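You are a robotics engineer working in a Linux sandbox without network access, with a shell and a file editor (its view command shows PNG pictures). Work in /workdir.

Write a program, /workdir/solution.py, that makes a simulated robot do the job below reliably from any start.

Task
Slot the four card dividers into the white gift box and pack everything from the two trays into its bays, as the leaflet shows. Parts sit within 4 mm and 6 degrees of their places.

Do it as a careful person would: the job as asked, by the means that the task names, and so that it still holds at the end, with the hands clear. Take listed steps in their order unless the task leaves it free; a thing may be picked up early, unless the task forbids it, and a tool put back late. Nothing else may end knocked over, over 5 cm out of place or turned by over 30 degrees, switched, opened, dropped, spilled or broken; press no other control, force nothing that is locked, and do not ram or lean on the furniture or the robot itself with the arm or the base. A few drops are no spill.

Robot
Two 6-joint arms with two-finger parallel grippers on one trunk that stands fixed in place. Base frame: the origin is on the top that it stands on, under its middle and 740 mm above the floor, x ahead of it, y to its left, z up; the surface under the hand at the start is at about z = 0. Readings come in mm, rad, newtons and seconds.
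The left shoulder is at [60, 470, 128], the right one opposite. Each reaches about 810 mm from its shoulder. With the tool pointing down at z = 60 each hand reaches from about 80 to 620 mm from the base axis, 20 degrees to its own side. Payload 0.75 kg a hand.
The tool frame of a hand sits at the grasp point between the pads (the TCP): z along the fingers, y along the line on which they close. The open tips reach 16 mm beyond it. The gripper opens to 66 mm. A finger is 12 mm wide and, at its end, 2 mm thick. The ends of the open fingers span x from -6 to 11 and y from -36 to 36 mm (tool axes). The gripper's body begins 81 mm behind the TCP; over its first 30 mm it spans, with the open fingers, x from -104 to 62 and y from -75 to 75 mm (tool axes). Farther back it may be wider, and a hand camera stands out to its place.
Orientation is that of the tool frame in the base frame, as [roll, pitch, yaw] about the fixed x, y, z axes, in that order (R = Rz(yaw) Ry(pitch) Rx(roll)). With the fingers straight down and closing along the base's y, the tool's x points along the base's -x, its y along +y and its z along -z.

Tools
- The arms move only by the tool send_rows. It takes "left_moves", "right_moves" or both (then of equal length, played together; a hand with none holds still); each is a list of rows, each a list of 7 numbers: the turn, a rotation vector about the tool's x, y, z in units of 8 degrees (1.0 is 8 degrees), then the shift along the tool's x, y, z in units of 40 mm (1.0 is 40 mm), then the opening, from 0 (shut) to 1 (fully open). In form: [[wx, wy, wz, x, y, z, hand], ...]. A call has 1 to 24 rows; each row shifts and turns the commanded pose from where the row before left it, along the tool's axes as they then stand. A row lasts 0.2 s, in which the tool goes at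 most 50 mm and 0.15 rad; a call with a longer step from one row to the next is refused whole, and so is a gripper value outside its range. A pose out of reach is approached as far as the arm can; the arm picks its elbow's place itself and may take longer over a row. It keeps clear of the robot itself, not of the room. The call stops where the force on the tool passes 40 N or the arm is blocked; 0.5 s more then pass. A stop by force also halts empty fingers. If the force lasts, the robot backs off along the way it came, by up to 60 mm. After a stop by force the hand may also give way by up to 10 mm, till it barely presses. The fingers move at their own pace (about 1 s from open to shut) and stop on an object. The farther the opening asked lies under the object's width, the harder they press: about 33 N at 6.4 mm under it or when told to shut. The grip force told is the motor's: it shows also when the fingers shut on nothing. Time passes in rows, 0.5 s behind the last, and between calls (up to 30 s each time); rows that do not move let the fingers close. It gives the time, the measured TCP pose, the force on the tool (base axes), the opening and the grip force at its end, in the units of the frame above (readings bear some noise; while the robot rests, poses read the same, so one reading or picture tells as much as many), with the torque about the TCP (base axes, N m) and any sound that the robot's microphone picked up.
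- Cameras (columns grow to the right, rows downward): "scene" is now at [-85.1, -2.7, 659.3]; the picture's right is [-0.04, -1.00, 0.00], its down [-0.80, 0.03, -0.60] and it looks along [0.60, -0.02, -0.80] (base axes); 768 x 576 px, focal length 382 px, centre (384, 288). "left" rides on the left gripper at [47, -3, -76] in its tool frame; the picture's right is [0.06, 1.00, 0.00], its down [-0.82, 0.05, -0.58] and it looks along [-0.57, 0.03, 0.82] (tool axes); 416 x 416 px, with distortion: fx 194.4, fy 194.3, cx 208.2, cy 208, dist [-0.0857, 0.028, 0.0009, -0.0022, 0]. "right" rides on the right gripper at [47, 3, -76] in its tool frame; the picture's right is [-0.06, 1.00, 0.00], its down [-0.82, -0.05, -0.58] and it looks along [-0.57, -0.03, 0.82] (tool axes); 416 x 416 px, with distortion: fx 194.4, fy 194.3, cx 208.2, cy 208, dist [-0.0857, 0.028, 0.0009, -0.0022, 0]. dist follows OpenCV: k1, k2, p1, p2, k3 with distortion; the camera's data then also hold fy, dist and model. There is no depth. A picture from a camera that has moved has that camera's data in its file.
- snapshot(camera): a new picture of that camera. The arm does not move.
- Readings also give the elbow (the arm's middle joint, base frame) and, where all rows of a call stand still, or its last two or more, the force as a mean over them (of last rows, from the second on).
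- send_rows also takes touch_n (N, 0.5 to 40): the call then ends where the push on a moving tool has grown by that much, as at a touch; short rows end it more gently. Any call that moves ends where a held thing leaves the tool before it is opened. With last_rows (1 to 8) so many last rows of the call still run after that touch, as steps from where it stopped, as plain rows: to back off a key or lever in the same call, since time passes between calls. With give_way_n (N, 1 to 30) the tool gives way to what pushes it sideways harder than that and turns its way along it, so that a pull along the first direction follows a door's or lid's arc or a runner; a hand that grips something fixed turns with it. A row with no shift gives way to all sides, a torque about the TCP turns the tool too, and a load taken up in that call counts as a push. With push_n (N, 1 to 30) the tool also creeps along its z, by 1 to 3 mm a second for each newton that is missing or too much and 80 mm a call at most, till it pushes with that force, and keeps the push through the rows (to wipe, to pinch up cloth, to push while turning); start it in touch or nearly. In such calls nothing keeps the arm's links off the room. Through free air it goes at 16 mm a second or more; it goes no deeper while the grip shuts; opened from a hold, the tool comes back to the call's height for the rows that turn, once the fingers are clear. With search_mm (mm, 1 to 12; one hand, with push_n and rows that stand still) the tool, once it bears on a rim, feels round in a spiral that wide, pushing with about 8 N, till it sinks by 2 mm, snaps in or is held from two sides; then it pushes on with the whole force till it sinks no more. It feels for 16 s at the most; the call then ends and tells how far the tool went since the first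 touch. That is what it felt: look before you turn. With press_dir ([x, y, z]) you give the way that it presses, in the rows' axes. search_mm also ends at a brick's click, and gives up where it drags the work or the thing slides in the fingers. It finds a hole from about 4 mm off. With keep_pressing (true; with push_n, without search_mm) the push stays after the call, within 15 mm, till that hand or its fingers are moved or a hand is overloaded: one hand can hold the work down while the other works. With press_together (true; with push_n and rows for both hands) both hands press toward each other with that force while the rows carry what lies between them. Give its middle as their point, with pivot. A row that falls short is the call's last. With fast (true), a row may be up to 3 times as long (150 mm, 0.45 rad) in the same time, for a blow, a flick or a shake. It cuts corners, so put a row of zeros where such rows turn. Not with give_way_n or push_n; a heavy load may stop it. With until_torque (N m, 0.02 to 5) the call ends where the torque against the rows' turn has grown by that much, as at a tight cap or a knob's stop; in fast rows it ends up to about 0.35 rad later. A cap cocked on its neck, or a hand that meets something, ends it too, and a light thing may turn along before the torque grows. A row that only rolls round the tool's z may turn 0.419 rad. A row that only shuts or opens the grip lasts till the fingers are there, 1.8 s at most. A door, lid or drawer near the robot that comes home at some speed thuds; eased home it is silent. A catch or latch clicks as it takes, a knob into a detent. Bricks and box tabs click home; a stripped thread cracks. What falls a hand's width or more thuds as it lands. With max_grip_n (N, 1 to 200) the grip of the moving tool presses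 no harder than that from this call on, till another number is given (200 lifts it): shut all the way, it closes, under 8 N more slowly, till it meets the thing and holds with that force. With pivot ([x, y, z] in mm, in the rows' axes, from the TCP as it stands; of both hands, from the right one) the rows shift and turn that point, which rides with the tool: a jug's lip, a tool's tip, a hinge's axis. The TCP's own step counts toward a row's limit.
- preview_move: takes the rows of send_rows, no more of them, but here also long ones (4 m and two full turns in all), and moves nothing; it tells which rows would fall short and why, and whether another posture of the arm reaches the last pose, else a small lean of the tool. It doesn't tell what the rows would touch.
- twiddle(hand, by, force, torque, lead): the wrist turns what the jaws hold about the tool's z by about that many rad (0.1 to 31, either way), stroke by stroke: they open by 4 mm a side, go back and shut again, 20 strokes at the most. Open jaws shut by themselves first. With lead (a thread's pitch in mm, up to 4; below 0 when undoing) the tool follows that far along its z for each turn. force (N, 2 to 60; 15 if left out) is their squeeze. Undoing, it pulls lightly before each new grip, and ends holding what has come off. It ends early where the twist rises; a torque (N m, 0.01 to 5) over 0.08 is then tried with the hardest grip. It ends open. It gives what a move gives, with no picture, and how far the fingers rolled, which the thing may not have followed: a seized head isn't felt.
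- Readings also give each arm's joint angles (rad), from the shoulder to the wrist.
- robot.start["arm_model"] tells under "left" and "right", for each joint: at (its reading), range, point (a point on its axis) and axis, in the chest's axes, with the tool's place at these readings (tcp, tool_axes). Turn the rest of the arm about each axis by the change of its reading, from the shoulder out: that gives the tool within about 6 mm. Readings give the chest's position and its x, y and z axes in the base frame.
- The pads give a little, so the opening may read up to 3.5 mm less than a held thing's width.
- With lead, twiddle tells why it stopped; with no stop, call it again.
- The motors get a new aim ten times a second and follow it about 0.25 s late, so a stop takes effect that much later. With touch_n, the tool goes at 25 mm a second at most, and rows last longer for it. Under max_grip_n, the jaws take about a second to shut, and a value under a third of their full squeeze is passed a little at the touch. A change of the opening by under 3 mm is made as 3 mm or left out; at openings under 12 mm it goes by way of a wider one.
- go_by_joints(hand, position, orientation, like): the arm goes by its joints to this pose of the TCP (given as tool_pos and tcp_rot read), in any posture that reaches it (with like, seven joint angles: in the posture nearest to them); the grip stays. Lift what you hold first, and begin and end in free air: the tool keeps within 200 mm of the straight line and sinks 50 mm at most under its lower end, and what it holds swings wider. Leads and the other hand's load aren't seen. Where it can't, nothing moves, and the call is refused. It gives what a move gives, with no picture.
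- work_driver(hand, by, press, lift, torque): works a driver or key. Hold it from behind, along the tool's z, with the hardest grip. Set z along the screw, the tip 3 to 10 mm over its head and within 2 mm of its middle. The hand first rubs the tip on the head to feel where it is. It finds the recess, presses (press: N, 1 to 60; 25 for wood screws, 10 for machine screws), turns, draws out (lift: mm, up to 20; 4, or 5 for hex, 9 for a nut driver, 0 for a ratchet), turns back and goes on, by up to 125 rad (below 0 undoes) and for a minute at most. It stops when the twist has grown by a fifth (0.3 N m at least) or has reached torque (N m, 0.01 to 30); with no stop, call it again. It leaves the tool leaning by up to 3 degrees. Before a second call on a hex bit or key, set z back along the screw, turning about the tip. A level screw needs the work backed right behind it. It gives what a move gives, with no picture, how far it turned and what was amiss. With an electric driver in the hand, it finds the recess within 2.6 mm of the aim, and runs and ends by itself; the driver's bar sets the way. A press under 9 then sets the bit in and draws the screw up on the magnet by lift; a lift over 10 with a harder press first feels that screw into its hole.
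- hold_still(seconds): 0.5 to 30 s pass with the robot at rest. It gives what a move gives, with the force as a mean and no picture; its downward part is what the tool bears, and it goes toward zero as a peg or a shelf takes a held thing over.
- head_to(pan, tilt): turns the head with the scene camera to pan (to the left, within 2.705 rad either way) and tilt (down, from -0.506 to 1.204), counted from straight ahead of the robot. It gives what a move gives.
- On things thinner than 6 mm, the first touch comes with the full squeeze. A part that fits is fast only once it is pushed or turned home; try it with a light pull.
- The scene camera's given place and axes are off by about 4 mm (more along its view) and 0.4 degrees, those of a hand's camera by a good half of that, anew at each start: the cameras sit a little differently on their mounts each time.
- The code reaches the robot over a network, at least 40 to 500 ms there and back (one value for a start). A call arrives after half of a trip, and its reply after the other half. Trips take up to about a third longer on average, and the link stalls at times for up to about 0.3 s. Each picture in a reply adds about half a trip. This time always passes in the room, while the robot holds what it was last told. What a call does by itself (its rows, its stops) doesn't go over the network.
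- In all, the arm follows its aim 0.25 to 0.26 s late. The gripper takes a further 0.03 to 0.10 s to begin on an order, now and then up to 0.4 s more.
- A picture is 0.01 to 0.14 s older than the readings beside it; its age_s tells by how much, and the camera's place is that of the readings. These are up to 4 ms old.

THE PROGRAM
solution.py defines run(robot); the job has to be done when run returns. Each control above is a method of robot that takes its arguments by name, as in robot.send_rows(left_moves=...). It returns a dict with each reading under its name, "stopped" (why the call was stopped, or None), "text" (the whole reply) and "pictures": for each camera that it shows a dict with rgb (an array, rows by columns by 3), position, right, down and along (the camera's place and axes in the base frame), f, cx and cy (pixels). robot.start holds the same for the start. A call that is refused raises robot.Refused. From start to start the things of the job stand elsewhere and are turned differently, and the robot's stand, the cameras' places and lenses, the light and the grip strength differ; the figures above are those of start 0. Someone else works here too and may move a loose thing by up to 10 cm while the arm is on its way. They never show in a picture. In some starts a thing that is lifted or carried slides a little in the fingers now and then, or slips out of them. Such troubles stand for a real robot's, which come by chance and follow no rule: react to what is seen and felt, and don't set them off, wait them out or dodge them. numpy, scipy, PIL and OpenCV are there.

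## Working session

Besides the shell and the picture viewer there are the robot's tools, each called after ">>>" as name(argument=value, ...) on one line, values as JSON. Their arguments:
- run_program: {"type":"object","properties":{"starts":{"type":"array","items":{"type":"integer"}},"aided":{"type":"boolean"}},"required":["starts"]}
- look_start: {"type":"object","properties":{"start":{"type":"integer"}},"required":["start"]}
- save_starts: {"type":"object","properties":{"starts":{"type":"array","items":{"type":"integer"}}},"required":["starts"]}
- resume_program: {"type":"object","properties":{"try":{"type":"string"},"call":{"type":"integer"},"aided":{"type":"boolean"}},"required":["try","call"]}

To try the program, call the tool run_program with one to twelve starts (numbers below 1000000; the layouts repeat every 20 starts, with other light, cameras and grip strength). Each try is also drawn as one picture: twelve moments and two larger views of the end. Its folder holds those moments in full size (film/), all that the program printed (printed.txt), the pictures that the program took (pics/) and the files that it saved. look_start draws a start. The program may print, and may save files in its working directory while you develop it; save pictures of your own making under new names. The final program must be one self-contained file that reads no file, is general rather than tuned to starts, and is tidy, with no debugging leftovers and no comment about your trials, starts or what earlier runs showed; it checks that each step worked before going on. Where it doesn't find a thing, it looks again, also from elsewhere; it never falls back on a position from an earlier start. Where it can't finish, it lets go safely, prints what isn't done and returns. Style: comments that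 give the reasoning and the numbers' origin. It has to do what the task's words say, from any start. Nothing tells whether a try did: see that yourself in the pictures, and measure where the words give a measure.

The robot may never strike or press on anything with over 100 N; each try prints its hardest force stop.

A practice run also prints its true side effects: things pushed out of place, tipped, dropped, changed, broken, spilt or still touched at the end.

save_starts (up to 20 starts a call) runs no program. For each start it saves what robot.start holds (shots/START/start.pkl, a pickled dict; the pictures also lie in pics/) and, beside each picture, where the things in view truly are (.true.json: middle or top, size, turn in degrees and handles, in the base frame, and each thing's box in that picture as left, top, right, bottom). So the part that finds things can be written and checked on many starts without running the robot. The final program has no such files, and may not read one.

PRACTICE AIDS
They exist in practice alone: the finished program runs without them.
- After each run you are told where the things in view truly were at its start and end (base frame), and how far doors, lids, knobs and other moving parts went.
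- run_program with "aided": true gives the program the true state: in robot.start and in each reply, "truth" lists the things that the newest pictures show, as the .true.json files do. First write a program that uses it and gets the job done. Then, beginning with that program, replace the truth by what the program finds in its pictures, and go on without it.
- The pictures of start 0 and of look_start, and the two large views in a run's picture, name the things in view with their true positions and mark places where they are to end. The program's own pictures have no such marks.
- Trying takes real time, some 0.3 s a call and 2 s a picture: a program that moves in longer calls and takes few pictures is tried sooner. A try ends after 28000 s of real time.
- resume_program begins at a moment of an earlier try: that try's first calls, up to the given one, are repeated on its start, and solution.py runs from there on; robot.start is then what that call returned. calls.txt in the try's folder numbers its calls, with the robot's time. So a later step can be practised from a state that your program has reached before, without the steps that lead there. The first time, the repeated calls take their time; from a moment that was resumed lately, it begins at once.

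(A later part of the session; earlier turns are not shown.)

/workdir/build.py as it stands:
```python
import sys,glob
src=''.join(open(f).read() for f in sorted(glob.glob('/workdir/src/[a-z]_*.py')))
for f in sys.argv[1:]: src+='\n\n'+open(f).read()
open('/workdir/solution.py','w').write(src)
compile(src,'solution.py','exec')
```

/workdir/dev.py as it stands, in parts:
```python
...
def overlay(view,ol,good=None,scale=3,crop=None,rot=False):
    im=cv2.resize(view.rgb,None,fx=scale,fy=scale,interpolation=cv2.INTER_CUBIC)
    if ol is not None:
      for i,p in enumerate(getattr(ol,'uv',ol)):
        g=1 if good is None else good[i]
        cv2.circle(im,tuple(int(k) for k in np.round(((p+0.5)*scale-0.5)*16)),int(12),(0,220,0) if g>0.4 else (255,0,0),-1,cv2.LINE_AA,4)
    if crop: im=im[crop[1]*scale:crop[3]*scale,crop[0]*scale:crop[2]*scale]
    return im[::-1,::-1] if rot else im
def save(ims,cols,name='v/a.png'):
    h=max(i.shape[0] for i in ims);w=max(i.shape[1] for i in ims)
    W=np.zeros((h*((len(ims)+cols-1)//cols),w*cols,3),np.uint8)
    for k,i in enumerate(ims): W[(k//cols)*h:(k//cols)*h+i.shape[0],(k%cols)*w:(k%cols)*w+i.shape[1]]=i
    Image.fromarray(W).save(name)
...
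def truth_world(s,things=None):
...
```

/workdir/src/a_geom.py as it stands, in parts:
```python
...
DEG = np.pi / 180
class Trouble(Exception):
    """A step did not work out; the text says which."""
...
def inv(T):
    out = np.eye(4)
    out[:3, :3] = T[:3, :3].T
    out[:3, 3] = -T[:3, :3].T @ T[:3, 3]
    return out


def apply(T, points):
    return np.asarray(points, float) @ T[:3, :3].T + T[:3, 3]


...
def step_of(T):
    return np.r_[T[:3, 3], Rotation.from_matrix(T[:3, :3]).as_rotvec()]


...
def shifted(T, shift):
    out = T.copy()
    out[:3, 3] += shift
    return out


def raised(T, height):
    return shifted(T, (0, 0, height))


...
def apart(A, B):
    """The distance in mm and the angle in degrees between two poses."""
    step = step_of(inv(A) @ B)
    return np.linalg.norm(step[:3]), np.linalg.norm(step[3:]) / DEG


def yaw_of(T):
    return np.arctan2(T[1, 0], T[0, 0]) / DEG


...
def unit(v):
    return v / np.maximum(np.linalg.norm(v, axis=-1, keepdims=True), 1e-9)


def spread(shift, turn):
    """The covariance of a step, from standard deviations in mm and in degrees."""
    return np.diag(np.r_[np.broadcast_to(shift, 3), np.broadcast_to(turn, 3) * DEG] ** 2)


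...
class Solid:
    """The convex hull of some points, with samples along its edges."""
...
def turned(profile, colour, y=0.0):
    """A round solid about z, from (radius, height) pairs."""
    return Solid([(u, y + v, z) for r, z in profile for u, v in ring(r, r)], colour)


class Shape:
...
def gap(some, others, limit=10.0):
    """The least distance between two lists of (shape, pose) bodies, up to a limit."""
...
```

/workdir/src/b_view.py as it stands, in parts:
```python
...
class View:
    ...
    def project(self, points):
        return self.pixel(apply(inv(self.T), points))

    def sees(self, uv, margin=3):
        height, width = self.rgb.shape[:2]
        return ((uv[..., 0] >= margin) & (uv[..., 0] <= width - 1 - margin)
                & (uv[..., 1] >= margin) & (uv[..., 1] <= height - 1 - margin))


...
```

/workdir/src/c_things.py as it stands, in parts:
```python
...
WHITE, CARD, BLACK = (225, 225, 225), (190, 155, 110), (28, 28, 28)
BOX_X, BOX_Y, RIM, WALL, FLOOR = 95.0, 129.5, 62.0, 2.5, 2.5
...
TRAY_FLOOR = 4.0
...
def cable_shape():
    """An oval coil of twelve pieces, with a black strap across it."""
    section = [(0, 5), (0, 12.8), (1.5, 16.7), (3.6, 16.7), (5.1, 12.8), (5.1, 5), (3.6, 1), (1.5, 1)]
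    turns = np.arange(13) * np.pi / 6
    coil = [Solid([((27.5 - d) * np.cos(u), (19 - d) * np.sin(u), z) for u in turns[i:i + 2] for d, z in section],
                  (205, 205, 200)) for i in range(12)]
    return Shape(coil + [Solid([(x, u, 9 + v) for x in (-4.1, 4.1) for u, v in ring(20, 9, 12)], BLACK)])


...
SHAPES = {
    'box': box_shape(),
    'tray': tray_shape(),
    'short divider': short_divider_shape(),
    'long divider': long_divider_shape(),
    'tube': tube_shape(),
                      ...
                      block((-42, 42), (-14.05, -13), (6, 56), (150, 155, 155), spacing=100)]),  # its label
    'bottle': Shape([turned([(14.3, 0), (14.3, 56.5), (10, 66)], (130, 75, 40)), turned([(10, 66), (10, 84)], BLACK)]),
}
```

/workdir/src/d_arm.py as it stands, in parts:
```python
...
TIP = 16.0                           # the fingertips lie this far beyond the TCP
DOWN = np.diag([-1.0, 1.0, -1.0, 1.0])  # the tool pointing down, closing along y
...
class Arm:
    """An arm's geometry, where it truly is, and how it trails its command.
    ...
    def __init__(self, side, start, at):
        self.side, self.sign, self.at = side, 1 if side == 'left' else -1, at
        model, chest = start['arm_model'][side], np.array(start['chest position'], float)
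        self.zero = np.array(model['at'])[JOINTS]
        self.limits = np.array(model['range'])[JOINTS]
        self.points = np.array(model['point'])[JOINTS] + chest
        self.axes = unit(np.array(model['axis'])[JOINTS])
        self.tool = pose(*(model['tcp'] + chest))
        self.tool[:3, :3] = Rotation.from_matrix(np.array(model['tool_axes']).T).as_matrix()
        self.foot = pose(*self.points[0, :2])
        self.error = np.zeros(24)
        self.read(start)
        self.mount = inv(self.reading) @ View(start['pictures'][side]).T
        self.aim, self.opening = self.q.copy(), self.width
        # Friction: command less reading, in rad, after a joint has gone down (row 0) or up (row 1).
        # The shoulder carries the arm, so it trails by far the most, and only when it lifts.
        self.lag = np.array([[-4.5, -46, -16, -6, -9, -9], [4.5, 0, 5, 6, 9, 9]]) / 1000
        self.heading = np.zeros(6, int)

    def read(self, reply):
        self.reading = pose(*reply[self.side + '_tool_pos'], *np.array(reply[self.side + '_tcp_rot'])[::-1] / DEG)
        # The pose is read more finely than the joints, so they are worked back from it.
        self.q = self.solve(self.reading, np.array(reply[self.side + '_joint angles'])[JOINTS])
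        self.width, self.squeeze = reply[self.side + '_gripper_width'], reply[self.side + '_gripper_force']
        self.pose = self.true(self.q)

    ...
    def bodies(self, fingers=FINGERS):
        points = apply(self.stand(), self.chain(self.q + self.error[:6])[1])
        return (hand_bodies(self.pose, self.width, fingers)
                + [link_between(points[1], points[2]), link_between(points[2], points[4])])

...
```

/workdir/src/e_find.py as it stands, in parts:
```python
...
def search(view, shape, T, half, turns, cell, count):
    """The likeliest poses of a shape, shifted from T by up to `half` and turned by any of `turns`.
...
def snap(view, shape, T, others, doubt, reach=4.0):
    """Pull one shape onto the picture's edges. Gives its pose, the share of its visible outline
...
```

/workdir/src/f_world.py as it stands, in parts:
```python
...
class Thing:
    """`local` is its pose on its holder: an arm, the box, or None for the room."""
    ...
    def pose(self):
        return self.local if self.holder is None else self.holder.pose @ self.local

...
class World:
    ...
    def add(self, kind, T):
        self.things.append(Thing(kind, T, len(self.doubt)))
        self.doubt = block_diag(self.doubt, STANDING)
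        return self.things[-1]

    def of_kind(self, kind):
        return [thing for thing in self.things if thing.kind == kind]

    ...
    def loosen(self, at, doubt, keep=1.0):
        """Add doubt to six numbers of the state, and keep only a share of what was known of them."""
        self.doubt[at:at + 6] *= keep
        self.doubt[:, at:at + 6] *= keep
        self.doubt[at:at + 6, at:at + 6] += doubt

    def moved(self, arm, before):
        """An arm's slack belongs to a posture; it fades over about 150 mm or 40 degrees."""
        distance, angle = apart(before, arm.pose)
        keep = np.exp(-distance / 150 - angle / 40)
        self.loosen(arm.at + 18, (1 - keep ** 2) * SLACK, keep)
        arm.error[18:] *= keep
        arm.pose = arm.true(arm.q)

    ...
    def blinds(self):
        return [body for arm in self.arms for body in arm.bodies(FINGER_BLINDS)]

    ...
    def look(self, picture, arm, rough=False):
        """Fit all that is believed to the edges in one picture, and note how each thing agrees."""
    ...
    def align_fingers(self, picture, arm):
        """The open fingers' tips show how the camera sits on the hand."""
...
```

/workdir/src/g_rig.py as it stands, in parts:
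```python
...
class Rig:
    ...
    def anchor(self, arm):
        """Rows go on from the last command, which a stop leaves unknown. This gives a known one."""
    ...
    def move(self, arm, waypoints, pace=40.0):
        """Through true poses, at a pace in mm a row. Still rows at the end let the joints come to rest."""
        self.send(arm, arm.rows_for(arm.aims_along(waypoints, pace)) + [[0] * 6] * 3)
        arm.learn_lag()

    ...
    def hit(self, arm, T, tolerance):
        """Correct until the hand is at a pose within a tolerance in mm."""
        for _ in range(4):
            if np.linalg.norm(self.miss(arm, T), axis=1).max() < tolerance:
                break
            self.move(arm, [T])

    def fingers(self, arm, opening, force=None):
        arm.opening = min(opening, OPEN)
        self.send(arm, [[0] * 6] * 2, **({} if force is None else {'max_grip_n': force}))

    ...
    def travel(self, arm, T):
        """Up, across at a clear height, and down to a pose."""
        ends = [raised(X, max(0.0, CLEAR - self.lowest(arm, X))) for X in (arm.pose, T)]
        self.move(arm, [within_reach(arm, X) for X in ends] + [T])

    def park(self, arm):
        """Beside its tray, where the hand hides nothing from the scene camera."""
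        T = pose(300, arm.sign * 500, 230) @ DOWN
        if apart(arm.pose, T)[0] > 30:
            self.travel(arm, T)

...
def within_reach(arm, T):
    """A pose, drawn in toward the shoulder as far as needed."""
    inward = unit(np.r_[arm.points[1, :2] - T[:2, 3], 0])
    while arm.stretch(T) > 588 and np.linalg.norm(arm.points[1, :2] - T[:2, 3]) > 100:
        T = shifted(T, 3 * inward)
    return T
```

>>> run_program(starts=[0,1,2,3,4,5])

```text
start 0: the program ran to its end; ended at 11 s after 6 calls; force stops 0; side effects: none; picture: runs/009_start0/film.png
truly, at the start (base frame, mm): white gift box middle [377.0, -21.0, 31.0], turned -78.0 degrees; short divider middle [442.0, 290.0, 22.0], turned -90.0 degrees; short divider middle [410.0, 290.0, 22.0], turned -90.0 degrees; short divider middle [378.0, 291.0, 22.0], turned -90.0 degrees; long divider middle [475.0, 290.0, 22.0], turned -90.0 degrees; bottle insert middle [259.0, 204.0, 19.0], turned -90.0 degrees; gift bottle middle [255.0, -384.0, 46.0], turned -87.0 degrees; gift bottle middle [258.0, -444.0, 46.0], turned -87.0 degrees; spare battery middle [287.0, 399.0, 36.0], turned -90.0 degrees; travel charger middle [322.0, 283.0, 16.0], turned -90.0 degrees; cream gift tube middle [418.0, -223.0, 18.0], turned -87.0 degrees; spare battery middle [286.0, 341.0, 36.0], turned -90.0 degrees; travel charger middle [258.0, 284.0, 16.0], turned -90.0 degrees; cream gift tube middle [422.0, -287.0, 18.0], turned -87.0 degrees; coiled cable middle [325.0, 203.0, 13.0], turned 0.0 degrees; tea carton middle [329.0, -411.0, 19.0], turned 3.0 degrees
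truly, at the end (base frame, mm): white gift box middle [377.0, -21.0, 31.0], turned -78.0 degrees; short divider middle [442.0, 290.0, 22.0], turned -90.0 degrees; short divider middle [410.0, 290.0, 22.0], turned -90.0 degrees; short divider middle [378.0, 291.0, 22.0], turned -90.0 degrees; long divider middle [475.0, 290.0, 22.0], turned -90.0 degrees; bottle insert middle [259.0, 204.0, 19.0], turned -90.0 degrees; gift bottle middle [255.0, -384.0, 46.0], turned -87.0 degrees; gift bottle middle [258.0, -444.0, 46.0], turned -87.0 degrees; spare battery middle [287.0, 399.0, 36.0], turned -90.0 degrees; travel charger middle [322.0, 283.0, 16.0], turned -90.0 degrees; cream gift tube middle [418.0, -223.0, 18.0], turned -87.0 degrees; spare battery middle [286.0, 341.0, 36.0], turned -90.0 degrees; travel charger middle [258.0, 284.0, 16.0], turned -90.0 degrees; cream gift tube middle [422.0, -287.0, 18.0], turned -87.0 degrees; coiled cable middle [325.0, 203.0, 13.0], turned 0.0 degrees; tea carton middle [329.0, -411.0, 19.0], turned 3.0 degrees

start 1: the program ran to its end; ended at 10 s after 6 calls; force stops 0; side effects: none; picture: runs/009_start1/film.png
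truly, at the start (base frame, mm): white gift box middle [342.0, -49.0, 31.0], turned -92.0 degrees; short divider middle [439.0, 248.0, 22.0], turned -91.0 degrees; short divider middle [407.0, 248.0, 22.0], turned -91.0 degrees; short divider middle [375.0, 249.0, 22.0], turned -91.0 degrees; long divider middle [471.0, 247.0, 22.0], turned -91.0 degrees; bottle insert middle [255.0, 164.0, 19.0], turned -91.0 degrees; gift bottle middle [251.0, -383.0, 46.0], turned -92.0 degrees; gift bottle middle [250.0, -443.0, 46.0], turned -92.0 degrees; spare battery middle [285.0, 359.0, 36.0], turned -91.0 degrees; travel charger middle [318.0, 242.0, 16.0], turned -91.0 degrees; cream gift tube middle [426.0, -235.0, 18.0], turned -92.0 degrees; spare battery middle [284.0, 301.0, 36.0], turned -91.0 degrees; travel charger middle [254.0, 244.0, 16.0], turned -91.0 degrees; cream gift tube middle [425.0, -299.0, 18.0], turned -92.0 degrees; coiled cable middle [321.0, 162.0, 13.0], turned -1.0 degrees; tea carton middle [323.0, -415.0, 19.0], turned -2.0 degrees
truly, at the end (base frame, mm): white gift box middle [342.0, -49.0, 31.0], turned -92.0 degrees; short divider middle [439.0, 248.0, 22.0], turned -91.0 degrees; short divider middle [407.0, 248.0, 22.0], turned -91.0 degrees; short divider middle [375.0, 249.0, 22.0], turned -91.0 degrees; long divider middle [471.0, 247.0, 22.0], turned -91.0 degrees; bottle insert middle [255.0, 164.0, 19.0], turned -91.0 degrees; gift bottle middle [251.0, -383.0, 46.0], turned -92.0 degrees; gift bottle middle [250.0, -443.0, 46.0], turned -92.0 degrees; spare battery middle [285.0, 359.0, 36.0], turned -91.0 degrees; travel charger middle [318.0, 242.0, 16.0], turned -91.0 degrees; cream gift tube middle [426.0, -235.0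, 18.0], turned -92.0 degrees; spare battery middle [284.0, 301.0, 36.0], turned -91.0 degrees; travel charger middle [254.0, 244.0, 16.0], turned -91.0 degrees; cream gift tube middle [425.0, -299.0, 18.0], turned -92.0 degrees; coiled cable middle [321.0, 162.0, 13.0], turned -1.0 degrees; tea carton middle [323.0, -415.0, 19.0], turned -2.0 degrees

start 2: the program ran to its end; ended at 11 s after 6 calls; force stops 0; side effects: none; picture: runs/009_start2/film.png
truly, at the start (base frame, mm): white gift box middle [323.0, -42.0, 31.0], turned -90.0 degrees; short divider middle [433.0, 265.0, 22.0], turned -87.0 degrees; short divider middle [401.0, 263.0, 22.0], turned -87.0 degrees; short divider middle [369.0, 261.0, 22.0], turned -87.0 degrees; long divider middle [465.0, 266.0, 22.0], turned -87.0 degrees; bottle insert middle [255.0, 168.0, 19.0], turned -87.0 degrees; gift bottle middle [252.0, -422.0, 46.0], turned -91.0 degrees; gift bottle middle [251.0, -482.0, 46.0], turned -91.0 degrees; spare battery middle [272.0, 365.0, 36.0], turned -87.0 degrees; travel charger middle [313.0, 251.0, 16.0], turned -87.0 degrees; cream gift tube middle [425.0, -272.0, 18.0], turned -91.0 degrees; spare battery middle [275.0, 307.0, 36.0], turned -87.0 degrees; travel charger middle [249.0, 248.0, 16.0], turned -87.0 degrees; cream gift tube middle [424.0, -336.0, 18.0], turned -91.0 degrees; coiled cable middle [321.0, 171.0, 13.0], turned 3.0 degrees; tea carton middle [323.0, -453.0, 19.0], turned -1.0 degrees
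truly, at the end (base frame, mm): white gift box middle [323.0, -42.0, 31.0], turned -90.0 degrees; short divider middle [433.0, 265.0, 22.0], turned -87.0 degrees; short divider middle [401.0, 263.0, 22.0], turned -87.0 degrees; short divider middle [369.0, 261.0, 22.0], turned -87.0 degrees; long divider middle [465.0, 266.0, 22.0], turned -87.0 degrees; bottle insert middle [255.0, 168.0, 19.0], turned -87.0 degrees; gift bottle middle [252.0, -422.0, 46.0], turned -91.0 degrees; gift bottle middle [251.0, -482.0, 46.0], turned -91.0 degrees; spare battery middle [272.0, 365.0, 36.0], turned -87.0 degrees; travel charger middle [313.0, 251.0, 16.0], turned -87.0 degrees; cream gift tube middle [425.0, -272.0, 18.0], turned -91.0 degrees; spare battery middle [275.0, 307.0, 36.0], turned -87.0 degrees; travel charger middle [249.0, 248.0, 16.0], turned -87.0 degrees; cream gift tube middle [424.0, -336.0, 18.0], turned -91.0 degrees; coiled cable middle [321.0, 171.0, 13.0], turned 3.0 degrees; tea carton middle [323.0, -453.0, 19.0], turned -1.0 degrees

start 3: the program ran to its end; ended at 10 s after 6 calls; force stops 0; side effects: none; picture: runs/009_start3/film.png
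truly, at the start (base frame, mm): white gift box middle [339.0, -73.0, 31.0], turned -95.0 degrees; short divider middle [437.0, 267.0, 22.0], turned -92.0 degrees; short divider middle [405.0, 268.0, 22.0], turned -92.0 degrees; short divider middle [373.0, 269.0, 22.0], turned -92.0 degrees; long divider middle [470.0, 266.0, 22.0], turned -92.0 degrees; bottle insert middle [252.0, 185.0, 19.0], turned -92.0 degrees; gift bottle middle [254.0, -425.0, 46.0], turned -91.0 degrees; gift bottle middle [254.0, -485.0, 46.0], turned -91.0 degrees; spare battery middle [284.0, 380.0, 36.0], turned -92.0 degrees; travel charger middle [317.0, 263.0, 16.0], turned -92.0 degrees; cream gift tube middle [427.0, -274.0, 18.0], turned -91.0 degrees; spare battery middle [283.0, 322.0, 36.0], turned -92.0 degrees; travel charger middle [253.0, 265.0, 16.0], turned -92.0 degrees; cream gift tube middle [426.0, -338.0, 18.0], turned -91.0 degrees; coiled cable middle [318.0, 183.0, 13.0], turned -2.0 degrees; tea carton middle [326.0, -455.0, 19.0], turned -1.0 degrees
truly, at the end (base frame, mm): white gift box middle [339.0, -73.0, 31.0], turned -95.0 degrees; short divider middle [437.0, 267.0, 22.0], turned -92.0 degrees; short divider middle [405.0, 268.0, 22.0], turned -92.0 degrees; short divider middle [373.0, 269.0, 22.0], turned -92.0 degrees; long divider middle [470.0, 266.0, 22.0], turned -92.0 degrees; bottle insert middle [252.0, 185.0, 19.0], turned -92.0 degrees; gift bottle middle [254.0, -425.0, 46.0], turned -91.0 degrees; gift bottle middle [254.0, -485.0, 46.0], turned -91.0 degrees; spare battery middle [284.0, 380.0, 36.0], turned -92.0 degrees; travel charger middle [317.0, 263.0, 16.0], turned -92.0 degrees; cream gift tube middle [427.0, -274.0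, 18.0], turned -91.0 degrees; spare battery middle [283.0, 322.0, 36.0], turned -92.0 degrees; travel charger middle [253.0, 265.0, 16.0], turned -92.0 degrees; cream gift tube middle [426.0, -338.0, 18.0], turned -91.0 degrees; coiled cable middle [318.0, 183.0, 13.0], turned -2.0 degrees; tea carton middle [326.0, -455.0, 19.0], turned -1.0 degrees

start 4: the program crashed; ended at 1 s after 2 calls; force stops 0; side effects: none; picture: runs/009_start4/film.png
truly, at the start (base frame, mm): white gift box middle [364.0, -41.0, 31.0], turned -95.0 degrees; short divider middle [440.0, 265.0, 22.0], turned -90.0 degrees; short divider middle [408.0, 265.0, 22.0], turned -90.0 degrees; short divider middle [376.0, 265.0, 22.0], turned -90.0 degrees; long divider middle [473.0, 265.0, 22.0], turned -90.0 degrees; bottle insert middle [258.0, 177.0, 19.0], turned -90.0 degrees; gift bottle middle [260.0, -390.0, 46.0], turned -90.0 degrees; gift bottle middle [260.0, -450.0, 46.0], turned -90.0 degrees; spare battery middle [284.0, 373.0, 36.0], turned -90.0 degrees; travel charger middle [320.0, 257.0, 16.0], turned -90.0 degrees; cream gift tube middle [431.0, -237.0, 18.0], turned -90.0 degrees; spare battery middle [284.0, 315.0, 36.0], turned -90.0 degrees; travel charger middle [256.0, 257.0, 16.0], turned -90.0 degrees; cream gift tube middle [431.0, -301.0, 18.0], turned -90.0 degrees; coiled cable middle [324.0, 177.0, 13.0], turned 0.0 degrees; tea carton middle [332.0, -420.0, 19.0], turned 0.0 degrees
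truly, at the end (base frame, mm): white gift box middle [364.0, -41.0, 31.0], turned -95.0 degrees; short divider middle [440.0, 265.0, 22.0], turned -90.0 degrees; short divider middle [408.0, 265.0, 22.0], turned -90.0 degrees; short divider middle [376.0, 265.0, 22.0], turned -90.0 degrees; long divider middle [473.0, 265.0, 22.0], turned -90.0 degrees; bottle insert middle [258.0, 177.0, 19.0], turned -90.0 degrees; gift bottle middle [260.0, -390.0, 46.0], turned -90.0 degrees; gift bottle middle [260.0, -450.0, 46.0], turned -90.0 degrees; spare battery middle [284.0, 373.0, 36.0], turned -90.0 degrees; travel charger middle [320.0, 257.0, 16.0], turned -90.0 degrees; cream gift tube middle [431.0, -237.0, 18.0], turned -90.0 degrees; spare battery middle [284.0, 315.0, 36.0], turned -90.0 degrees; travel charger middle [256.0, 257.0, 16.0], turned -90.0 degrees; cream gift tube middle [431.0, -301.0, 18.0], turned -90.0 degrees; coiled cable middle [324.0, 177.0, 13.0], turned 0.0 degrees; tea carton middle [332.0, -420.0, 19.0], turned 0.0 degrees
Traceback (most recent call last):
  File "solution.py", line 1042, in run
    rig.anchor(arm);rig.park(arm)
                    ~~~~~~~~^^^^^
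  File "solution.py", line 1020, in park
    self.travel(arm, T)
    ~~~~~~~~~~~^^^^^^^^
  File "solution.py", line 1014, in travel
    self.move(arm, [within_reach(arm, X) for X in ends] + [T])
    ~~~~~~~~~^^^^^^^^^^^^^^^^^^^^^^^^^^^^^^^^^^^^^^^^^^^^^^^^^
  File "solution.py", line 985, in move
    self.send(arm, arm.rows_for(arm.aims_along(waypoints, pace)) + [[0] * 6] * 3)
    ~~~~~~~~~^^^^^^^^^^^^^^^^^^^^^^^^^^^^^^^^^^^^^^^^^^^^^^^^^^^^^^^^^^^^^^^^^^^^
  File "solution.py", line 977, in send
    reply = self.robot.send_rows(**{arm.side + '_moves': rows[first:first + 24]}, **options)
Refused: 1.0015151515151515 is not a number from 0 to 1

start 5: the program ran to its end; ended at 12 s after 6 calls; force stops 0; side effects: none; picture: runs/009_start5/film.png
truly, at the start (base frame, mm): white gift box middle [335.0, -43.0, 31.0], turned -89.0 degrees; short divider middle [438.0, 262.0, 22.0], turned -91.0 degrees; short divider middle [406.0, 263.0, 22.0], turned -91.0 degrees; short divider middle [374.0, 263.0, 22.0], turned -91.0 degrees; long divider middle [471.0, 262.0, 22.0], turned -91.0 degrees; bottle insert middle [255.0, 177.0, 19.0], turned -91.0 degrees; gift bottle middle [250.0, -381.0, 46.0], turned -93.0 degrees; gift bottle middle [246.0, -441.0, 46.0], turned -93.0 degrees; spare battery middle [284.0, 372.0, 36.0], turned -91.0 degrees; travel charger middle [318.0, 256.0, 16.0], turned -91.0 degrees; cream gift tube middle [429.0, -239.0, 18.0], turned -93.0 degrees; spare battery middle [283.0, 314.0, 36.0], turned -91.0 degrees; travel charger middle [254.0, 257.0, 16.0], turned -91.0 degrees; cream gift tube middle [425.0, -303.0, 18.0], turned -93.0 degrees; coiled cable middle [321.0, 176.0, 13.0], turned -1.0 degrees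; tea carton middle [320.0, -416.0, 19.0], turned -3.0 degrees
truly, at the end (base frame, mm): white gift box middle [335.0, -43.0, 31.0], turned -89.0 degrees; short divider middle [438.0, 262.0, 22.0], turned -91.0 degrees; short divider middle [406.0, 263.0, 22.0], turned -91.0 degrees; short divider middle [374.0, 263.0, 22.0], turned -91.0 degrees; long divider middle [471.0, 262.0, 22.0], turned -91.0 degrees; bottle insert middle [255.0, 177.0, 19.0], turned -91.0 degrees; gift bottle middle [250.0, -381.0, 46.0], turned -93.0 degrees; gift bottle middle [246.0, -441.0, 46.0], turned -93.0 degrees; spare battery middle [284.0, 372.0, 36.0], turned -91.0 degrees; travel charger middle [318.0, 256.0, 16.0], turned -91.0 degrees; cream gift tube middle [429.0, -239.0, 18.0], turned -93.0 degrees; spare battery middle [283.0, 314.0, 36.0], turned -91.0 degrees; travel charger middle [254.0, 257.0, 16.0], turned -91.0 degrees; cream gift tube middle [425.0, -303.0, 18.0], turned -93.0 degrees; coiled cable middle [321.0, 176.0, 13.0], turned -1.0 degrees; tea carton middle [320.0, -416.0, 19.0], turned -3.0 degrees
```

```bash
cd /workdir && sed -i 's/self.aim, self.opening = self.q.copy(), self.width/self.aim, self.opening = self.q.copy(), OPEN/' src/d_arm.py && wc -l src/*.py && cat > src/h_survey.py <<'E'


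# ----------------------------------------------------------------------------
# Taking stock
# ----------------------------------------------------------------------------
# How many there are of each small thing, and how it is turned on its tray.
KIT = {'tube': (2, 0), 'charger': (2, 0), 'insert': (1, 0), 'dental kit': (1, 0), 'comb': (1, 0),
       'cotton buds': (1, 0), 'cable': (1, 90), 'tea': (1, 90), 'towel': (2, 0), 'battery': (2, 0), 'bottle': (2, 0)}
# The dividers stand in a rack, 32 mm apart. One looks like the next, so they are sought together.
RACK = [('long divider', pose())] + [('short divider', pose(-32.3 * k, yaw=-90)) for k in (1, 2, 3)]
RACK_SHAPE = Shape([Solid(apply(T, solid.points), CARD) for kind, T in RACK for solid in SHAPES[kind].solids])


def level(world, T):
    """The height of the surface under a place: a tray's floor, the box's, or the table."""
    for kind, height in (('tray', TRAY_FLOOR), ('box', FLOOR)):
        for thing in world.of_kind(kind):
            if (np.abs(apply(inv(thing.pose), T[:3, 3])[:2]) < thing.shape.high[:2]).all():
                return height
    return 0.0


def sightings(world, view, shape, T, half, turn, count):
    """Scored poses of a shape within `half` mm and `turn` degrees of T, the best first."""
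    step = min(12.0, 200 / shape.radius)
    turns = np.arange(-int(turn / step), int(turn / step) + 1) * step
    others, found = world.bodies() + world.blinds(), []
    for score, X in search(view, shape, T, half, turns, 4 if shape.radius > 160 else 2, count):
        X[2, 3] = level(world, X) if shape.radius < 160 else 0.0
        X, match, points = snap(view, shape, X, others, spread((4, 4, 0.1), (0.1, 0.1, 3)))
        if match > 0.45 and points > 20:
            found.append((match + 0.5 * score, X))
    return sorted(found, key=lambda item: -item[0])


def is_free(world, shape, T):
    """Two things can't stand in one place. Rough poses may overlap a little."""
    middle = apply(T, shape.middle)
    for thing in world.things:
        if thing.kind in ('tray', 'box') or thing.lost:
            continue
        inside = (np.abs(apply(inv(thing.pose), middle) - thing.shape.middle) < (thing.shape.high - thing.shape.low) / 2 + 3)
        if inside.all() or gap([(shape, T)], [thing.body], 0.0) < -4:
            return False
    return True


def find_furniture(world, picture):
    """The box in the middle and a tray on either side of it."""
    view = world.view(picture, None)
    for kind, y in (('box', -40), ('tray', 290), ('tray', -350)):
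        if not any(abs(thing.pose[1, 3] - y) < 160 for thing in world.of_kind(kind)):
            for _, T in sightings(world, view, SHAPES[kind], pose(330, y), 160, 25, 3)[:1]:
                world.add(kind, T)
    world.look(picture, None)


def missing(world):
    wanted = dict({kind: count for kind, (count, _) in KIT.items()}, **{'long divider': 1, 'box': 1, 'tray': 2})
    return [kind for kind, count in wanted.items() if len(world.of_kind(kind)) < count]


def find_kit(world, picture, arm, half, turn):
    """Look for all that is missing on and around the trays. The surest sighting takes its place first."""
    view, found = world.view(picture, arm), []
    for tray in world.of_kind('tray'):
        if not view.sees(view.project(tray.pose[:3, 3])):
            continue
        floor = pose(*tray.pose[:2, 3], TRAY_FLOOR, yaw_of(tray.pose))
        for kind in missing(world):
            if kind == 'long divider':
                found += [(score + 0.2, kind, T) for score, T in sightings(world, view, RACK_SHAPE, floor, half, turn, 4)]
            elif kind in KIT:
                count, yaw = KIT[kind]
                found += [(score, kind, T) for score, T in
                          sightings(world, view, SHAPES[kind], floor @ pose(yaw=yaw), half, turn, count + 3)]
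    for score, kind, T in sorted(found, key=lambda item: -item[0]):
        parts = RACK if kind == 'long divider' else [(kind, pose())]
        if score > 0.7 and kind in missing(world) and all(is_free(world, SHAPES[k], T @ X) for k, X in parts):
            for k, X in parts:
                world.add(k, T @ X).score = score
    world.look(picture, arm)
E
cat > t19.py <<'E'
from dev import *
ims=[]
for f in sys.argv[1:]:
    d=pickle.load(open(f+'/park.pkl','rb'));s=int(f.split('start')[1])%20
    w=World(d['start']);t0=time.time()
    for a in w.arms: a.read(d['r'])
    find_furniture(w,d['pic']);find_kit(w,d['pic'],None,140,12)
    W=truth_world(s);out=[]
    for t in w.things:
        T=min((T for k,T in W if k==t.kind),key=lambda T:apart(T,t.pose)[0]);e=apart(T,t.pose)
        out.append('%s %.2f/%.2f%s'%(t.kind[:4],getattr(t,'score',0),t.match,' BAD %.0f %.0f'%e if e[0]>14 or (e[1]>4 and t.kind!='bottle') else ''))
    print(s,'%.1fs'%(time.time()-t0),'missing',missing(w),' '.join(out))
    v=w.look(d['pic'],None);ims.append(overlay(v,v.outline,v.fit,2,crop=(100,190,680,400)))
save(ims[:3],1)
E
rm -f v/a.png; python3 t19.py runs/009_start{0,1,2,3,5}
```

```text
  229 src/a_geom.py
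  161 src/b_view.py
   97 src/c_things.py
  181 src/d_arm.py
   76 src/e_find.py
  194 src/f_world.py
   97 src/g_rig.py
 1035 total
0 5.7s missing [] box 0.00/0.86 tray 0.00/0.90 tray 0.00/0.93 dent 1.44/0.96 tea 1.36/0.99 cott 1.35/0.93 inse 1.31/0.95 comb 1.31/0.93 long 1.28/0.93 shor 1.28/0.85 shor 1.28/0.82 shor 1.28/0.86 towe 1.27/0.95 char 1.26/0.98 tube 1.25/0.93 tube 1.24/0.89 batt 1.24/0.93 char 1.23/0.97 batt 1.23/0.93 towe 1.14/0.84 bott 0.87/0.68 bott 0.87/0.71 cabl 0.85/0.72
1 6.3s missing ['bottle'] box 0.00/0.84 tray 0.00/0.84 tray 0.00/0.87 dent 1.41/0.95 cott 1.38/0.93 inse 1.36/0.94 comb 1.34/0.94 char 1.30/0.98 tube 1.23/0.93 tea 1.23/0.93 char 1.22/0.92 tube 1.22/0.91 batt 1.21/0.90 batt 1.20/0.90 long 1.17/0.91 shor 1.17/0.76 shor 1.17/0.85 shor 1.17/0.85 towe 1.11/0.83 towe 1.03/0.77 cabl 0.93/0.81 BAD 6 6 bott 0.76/0.60
2 6.4s missing [] box 0.00/0.79 tray 0.00/0.86 tray 0.00/0.89 dent 1.41/0.94 cott 1.34/0.98 inse 1.32/0.91 comb 1.32/0.91 tea 1.30/0.92 towe 1.24/0.93 tube 1.22/0.92 char 1.21/0.94 char 1.21/0.93 batt 1.19/0.90 long 1.19/0.89 shor 1.19/0.77 shor 1.19/0.75 shor 1.19/0.79 tube 1.18/0.88 batt 1.16/0.86 towe 0.98/0.71 bott 0.81/0.66 bott 0.77/0.58 cabl 0.77/0.60
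3 5.9s missing [] box 0.00/0.78 tray 0.00/0.72 tray 0.00/0.87 dent 1.42/0.95 tea 1.35/0.95 inse 1.32/0.93 comb 1.30/0.94 char 1.28/0.97 towe 1.28/0.96 cott 1.27/0.97 tube 1.24/0.90 tube 1.24/0.92 char 1.23/0.96 long 1.20/0.93 shor 1.20/0.77 shor 1.20/0.78 shor 1.20/0.84 batt 1.19/0.96 batt 1.18/0.86 towe 1.01/0.71 bott 0.86/0.68 cabl 0.83/0.64 bott 0.81/0.60
5 5.5s missing [] box 0.00/0.83 tray 0.00/0.88 tray 0.00/0.90 dent 1.44/0.96 cott 1.41/0.94 comb 1.37/0.93 inse 1.34/0.95 tea 1.31/0.97 tube 1.30/0.95 tube 1.30/0.95 char 1.27/0.96 long 1.26/0.92 shor 1.26/0.88 shor 1.26/0.92 shor 1.26/0.92 batt 1.25/0.96 batt 1.24/0.94 char 1.23/0.92 towe 1.12/0.83 towe 1.04/0.79 cabl 0.97/0.75 bott 0.88/0.75 bott 0.78/0.61
```

View /workdir/v/a.png

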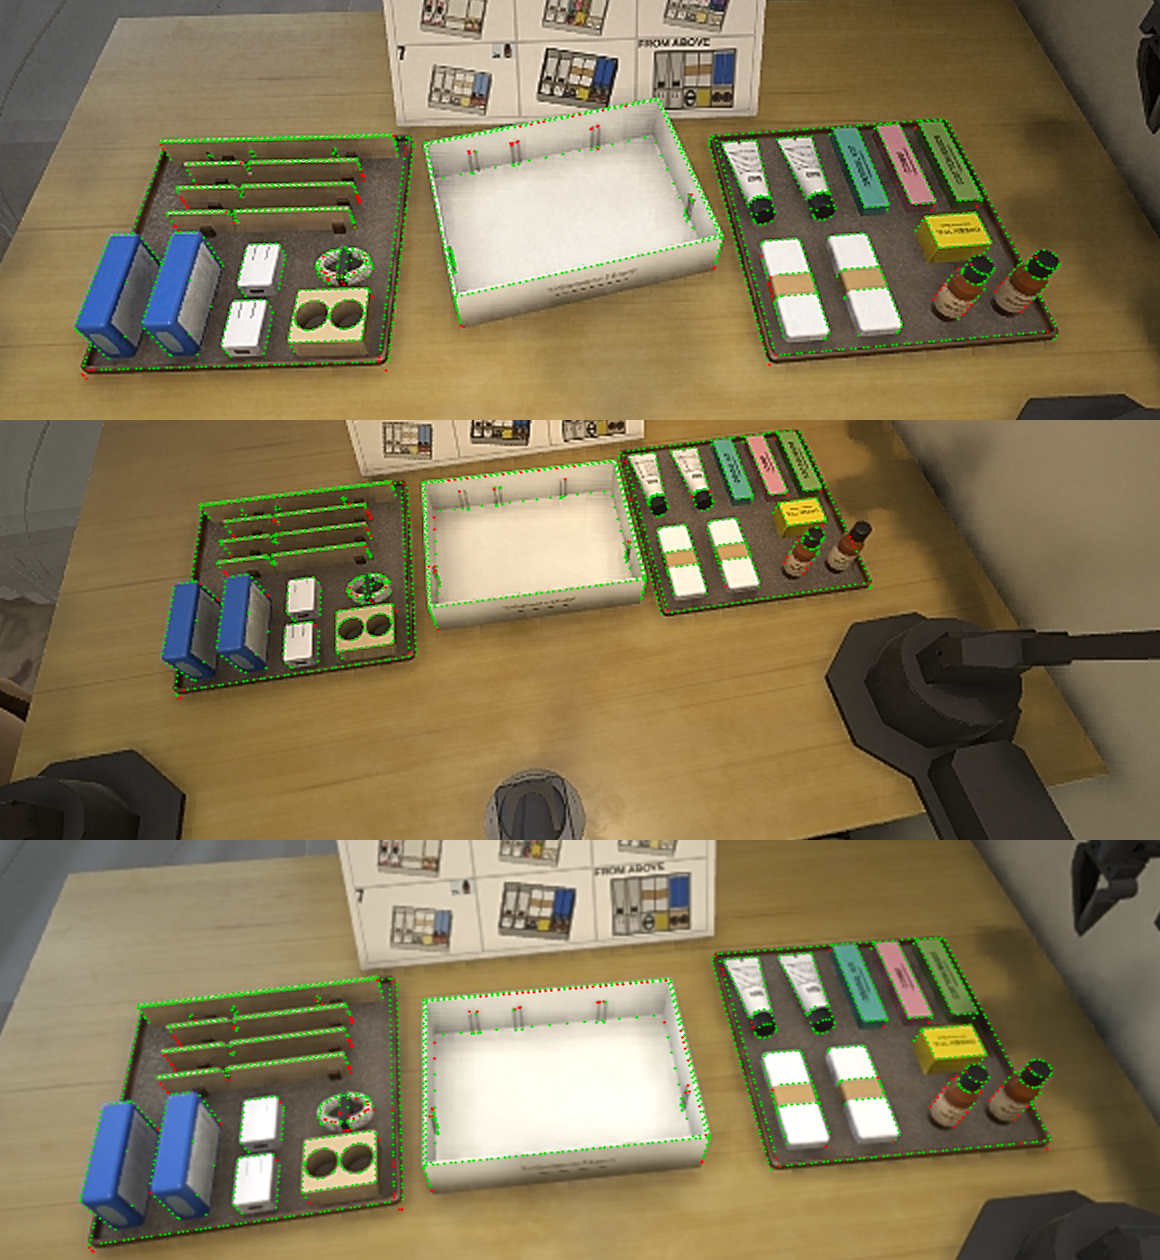

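```bash
cd /workdir && cat > t18.py <<'E'
from dev import *
s=7;P=pickle.load(open(f'runs/008_start{s}/pics.pkl','rb'))
st=pickle.load(open(f'shots/{s}/start.pkl','rb'))
w=World(st)
for k,T in truth_world(s): w.add(k,T)
w.look(st['pictures']['scene'],None)
ims={'bottle':[],'cable':[]}
for arm in w.arms:
    n=0
    for i,p in enumerate(P):
        if p['side']!=arm.side or p['tag']!='snap': continue
        for a in w.arms:
            b=a.pose;a.read(p['r']);w.moved(a,b)
        if n<3: w.align_fingers(p['pic'],arm)
        v=w.look(p['pic'],arm,rough=n<3);n+=1
        for k,t in enumerate(w.things):
            if t.kind in ims and t.points>40:
                c=v.outline.uv[v.outline.body==k].mean(0).clip(50,366).astype(int)
                if t.kind=='bottle':
                    d=unit((v.T[:3,3]-t.pose[:3,3])*[1,1,0]);pts=v.project(np.array([t.pose[:3,3]+14.3*d+[0,0,z] for z in range(0,61,10)]))
                    v.outline0=np.r_[v.outline.uv,pts];g=np.r_[v.fit,np.zeros(7)]
                else: v.outline0,g=v.outline.uv,v.fit
                ims[t.kind].append((t.points,overlay(v,v.outline0,g,3,crop=(c[0]-50,c[1]-50,c[0]+50,c[1]+50),rot=True)))
save([im for k in ims for n,im in sorted(ims[k],key=lambda a:-a[0])[:8:2]],4)
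E
rm -f v/a.png; python3 t18.py
```

```text
(no output)
```

View /workdir/v/a.png

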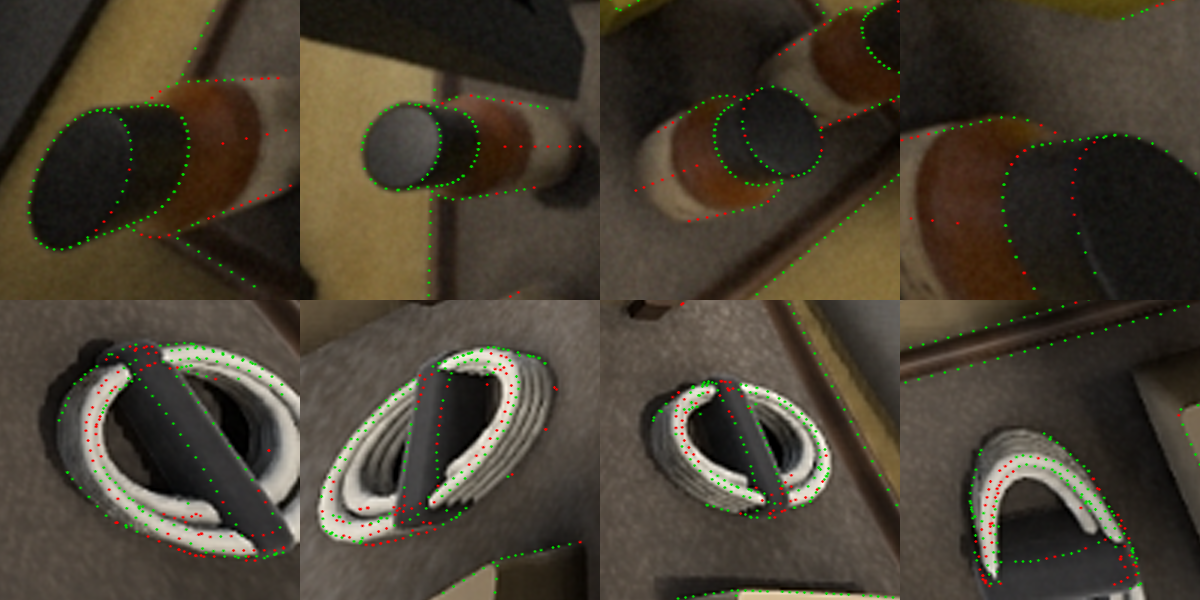

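```bash
cd /workdir && df -h . | tail -1 && python3 - <<'E'
p='/workdir/src/c_things.py';s=open(p).read()
i=s.index("    'bottle': Shape")
s=s[:i]+"""    'bottle': Shape([turned([(14.3, 0), (14.3, 56.5), (10, 66)], (130, 75, 40)), turned([(10, 66), (10, 84)], BLACK),
                     turned([(14.4, 9), (14.4, 43.5)], (205, 180, 150))]),
}
"""
s=s.replace("section = [(0, 5), (0, 12.8), (1.5, 16.7), (3.6, 16.7), (5.1, 12.8), (5.1, 5), (3.6, 1), (1.5, 1)]","section = [(0, 3), (0, 14), (0.8, 16), (2.5, 16.7), (4.3, 16), (5.1, 14), (5.1, 3), (2.5, 1)]")
open(p,'w').write(s)
E
cat >> src/h_survey.py <<'E'


def viewpoint(arm, target, yaw, pitch, distance, roll=0.0):
    """A tool pose from which the hand's camera has a target in the open part of its picture."""
    T = pose(0, 0, 0, yaw, pitch, roll) @ DOWN
    camera = T @ arm.mount
    ray = camera[:3, :3] @ unit(np.array([0, -0.3, 1]))
    return within_reach(arm, shifted(T, target - distance * ray - camera[:3, 3]))


def calibrate(rig, arm):
    """Pictures of the known things from different postures teach the arm's errors."""
    world = rig.world
    box = world.of_kind('box')[0].pose[:3, 3]
    tray = max((thing.pose[:3, 3] for thing in world.of_kind('tray')), key=lambda place: arm.sign * place[1])
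    agreed = 0
    for share, yaw, pitch, roll, distance in ((0.3, -20, 0, 0, 330), (0, 20, -15, 0, 270), (0, -80, 0, 0, 270),
                                              (1, -80, -25, 0, 290), (1, -35, -10, -15, 270), (1, 0, -15, 0, 260)):
        rig.travel(arm, viewpoint(arm, tray + share * (box - tray), arm.sign * yaw, pitch, distance, arm.sign * roll))
        picture = rig.picture(arm)
        if agreed < 3:
            world.align_fingers(picture, arm)
        agreed += world.look(picture, arm, rough=agreed < 2).fit.mean() > 0.6
    if agreed < 4:
        raise Trouble("the %s hand's pictures do not agree with the scene" % arm.side)


def take_stock(rig):
    """Find everything, first with the scene camera and then, for what is missing, from the hands."""
    world = rig.world
    for arm in rig.arms:
        rig.anchor(arm)
        rig.park(arm)
    for turn in (12, 45):
        if missing(world):
            picture = rig.picture(None)
            find_furniture(world, picture)
            find_kit(world, picture, None, 140, turn)
    if 'box' in missing(world) or 'tray' in missing(world):
        raise Trouble('the box and both trays were not found')
    for arm in rig.arms:
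        calibrate(rig, arm)
        rig.park(arm)
    rig.look(None)
E
cat > shim.py <<'E'
# ---- development shim
import pickle, time, traceback
np.set_printoptions(precision=2, suppress=True, linewidth=200)
LOG=open('log.txt','w');CALLS=[0];NOW=[0.0];LOOKS=[]
def log(*a): print('[%d %.0fs]'%(CALLS[0],NOW[0]),*a,file=LOG,flush=True)
class Counting:
    def __init__(s,r): s.r=r;s.start=r.start;s.Refused=r.Refused
    def __getattr__(s,n):
        f=getattr(s.r,n)
        def g(**k):
            CALLS[0]+=1;r=f(**k);NOW[0]=r.get('t',NOW[0])
            if n!='snapshot' and not r.get('stopped') is None: log('STOPPED',r['stopped'])
            if 'sound' in r or 'microphone' in r.get('text','') or 'heard' in r.get('text',''): log('SOUND',[l for l in r['text'].split('\n') if 'ound' in l or 'heard' in l or 'microphone' in l])
            return r
        return g
def state(w,full=False):
    d=dict(arms=[{k:(v.copy() if hasattr(v,'copy') else v) for k,v in vars(a).items()} for a in w.arms],head=w.head.copy(),
      things=[dict({k:v for k,v in vars(t).items() if k not in('shape','holder')},holder=None if t.holder is None else t.holder.side if isinstance(t.holder,Arm) else w.things.index(t.holder)) for t in w.things],
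      tints={None if k is None else k.side:v for k,v in w.tints.items()},calls=CALLS[0])
    d['doubt']=w.doubt.copy() if full else w.doubt.astype(np.float32)[np.triu_indices(len(w.doubt))][:0]
    return d
def restore(d):
    w=World.__new__(World);w.arms=[]
    for v in d['arms']:
        a=Arm.__new__(Arm);vars(a).update({k:(x.copy() if hasattr(x,'copy') else x) for k,x in v.items()});w.arms.append(a)
    side={a.side:a for a in w.arms};w.head=d['head'];w.doubt=d['doubt'].copy();w.things=[]
    for v in d['things']:
        t=Thing(v['kind'],v['local'],v['at']);vars(t).update(v);w.things.append(t)
    for t in w.things: t.holder=side[t.holder] if isinstance(t.holder,str) else None if t.holder is None else w.things[t.holder]
    w.tints={side.get(k):v for k,v in d['tints'].items()}
    return w
def st6(T): return step_of(T)*[1,1,1,1/DEG,1/DEG,1/DEG]
_look=World.look
def look(self,picture,arm,*a,**k):
    before=state(self,True);c0=self.camera(arm)[0].copy();v=_look(self,picture,arm,*a,**k);n=len(LOOKS);LOOKS.append(0)
    if hasattr(v,'fit') and hasattr(v,'outline'):
        d=apart(c0,v.T)
        log('look',n,arm.side if arm else 'scene','n %d fit %.2f innov %.1f %.2f'%(len(v.fit),v.fit.mean(),*d),' '.join('%s:%.2f'%(t.kind[:5],t.match) for t in self.things if t.points>25 and t.match<0.5))
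    pic=dict(picture,rgb=cv2.imencode('.png',np.asarray(picture['rgb']))[1])
    np.savez_compressed('look%03d.npz'%n,d=np.frombuffer(pickle.dumps(dict(before=before,after=state(self),pic=pic,arm=arm.side if arm else None,uv=getattr(getattr(v,'outline',None),'uv',None),fit=getattr(v,'fit',None))),np.uint8))
    return v
World.look=look
E
cat > x2.py <<'E'
def run(robot):
    rig=Rig(Counting(robot));w=rig.world
    take_stock(rig);log('missing',missing(w))
    for a in rig.arms: log(a.side,a.error[:6]/DEG,a.error[6:18])
    box=w.of_kind('box')[0];arm=rig.arms[1]
    def at(x,y,h,yaw): return box.pose@pose(x,y,RIM-h+TIP,yaw)@DOWN
    rig.fingers(arm,20)
    def thick(h): return 1+0.45*h
    for k,h in enumerate((3,3,7,7,12,12,18,18,26,26,36,36,46,46)):
        s=1 if k%2 else -1
        # tool yaw 90: its y runs along the box's -x; push the front or the back wall at mid length
        x0=s*(92.5-10-thick(h)-8)
        T=at(x0,-10,h,90)
        if k==0: rig.travel(arm,raised(T,40))
        rig.move(arm,[T],15);rig.hit(arm,T,0.5);rig.look(arm);b0=box.pose
        T=at(x0+s*13,-10,h,90);rig.move(arm,[T],3);rig.hit(arm,T,0.8)
        w.loosen(box.at,spread((4,2,0.01),(0.01,0.01,2)));rig.look(arm)
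        tool=inv(box.pose)@arm.pose;tip=apply(tool,[0,0,TIP]);hh=RIM-tip[2]
        p=apply(tool,[0,0,TIP-hh]);log('PROFILE side',s,'h %.1f'%hh,'thick %.2f'%(92.5-s*p[0]-arm.width/2),'w',arm.width,'box moved',st6(inv(b0)@box.pose),'miss',st6(inv(T)@arm.pose))
        rig.move(arm,[at(x0-s*5,-10,h,90)],10)
    rig.move(arm,[raised(arm.pose,70)]);rig.fingers(arm,20)
    for k,h in enumerate((3,3,12,12,24,24,40,40)):
        s=1 if k%2 else -1
        x0=s*(92.5-8-0.35*h-10)
        T=box.pose@pose(x0,-10,RIM-h+TIP,0)@DOWN
        if k==0: rig.move(arm,[raised(T,40)])
        rig.move(arm,[T],15);rig.hit(arm,T,0.5);rig.look(arm);b0=box.pose
        T=box.pose@pose(x0+s*(19 if s>0 else 14),-10,RIM-h+TIP,0)@DOWN;rig.move(arm,[T],3);rig.hit(arm,T,0.8)
        w.loosen(box.at,spread((4,2,0.01),(0.01,0.01,2)));rig.look(arm)
        tool=inv(box.pose)@arm.pose;tip=apply(tool,[0,0,TIP]);hh=RIM-tip[2]
        p=apply(tool,[0,0,TIP-hh]);log('XPROFILE tool x',-s,'h %.1f'%hh,'thick %.2f'%(92.5-s*p[0]),'box moved',st6(inv(b0)@box.pose),'miss',st6(inv(T)@arm.pose))
        rig.move(arm,[shifted(T,[-s*15,0,0])],10)
    rig.move(arm,[raised(arm.pose,90)])
E
python3 t19.py runs/009_start{0,1,2,3,5} | sed 's/ box.*bott \(.*\)/ \1/' | cut -c1-200; python3 build.py shim.py x2.py
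```

```text
/dev/vda        252G  1.9G   80G   3% /
0 6.0s missing [] 1.06/0.86 cabl 0.92/0.71
1 5.9s missing [] 1.07/0.86 towe 1.03/0.77 cabl 0.99/0.83 BAD 7 6
2 6.0s missing [] 1.03/0.83 towe 0.98/0.71 cabl 0.83/0.65
3 5.8s missing [] 1.05/0.83 towe 1.01/0.71 cabl 0.90/0.76 BAD 5 6
5 5.2s missing [] 1.03/0.86 cabl 1.01/0.85
```

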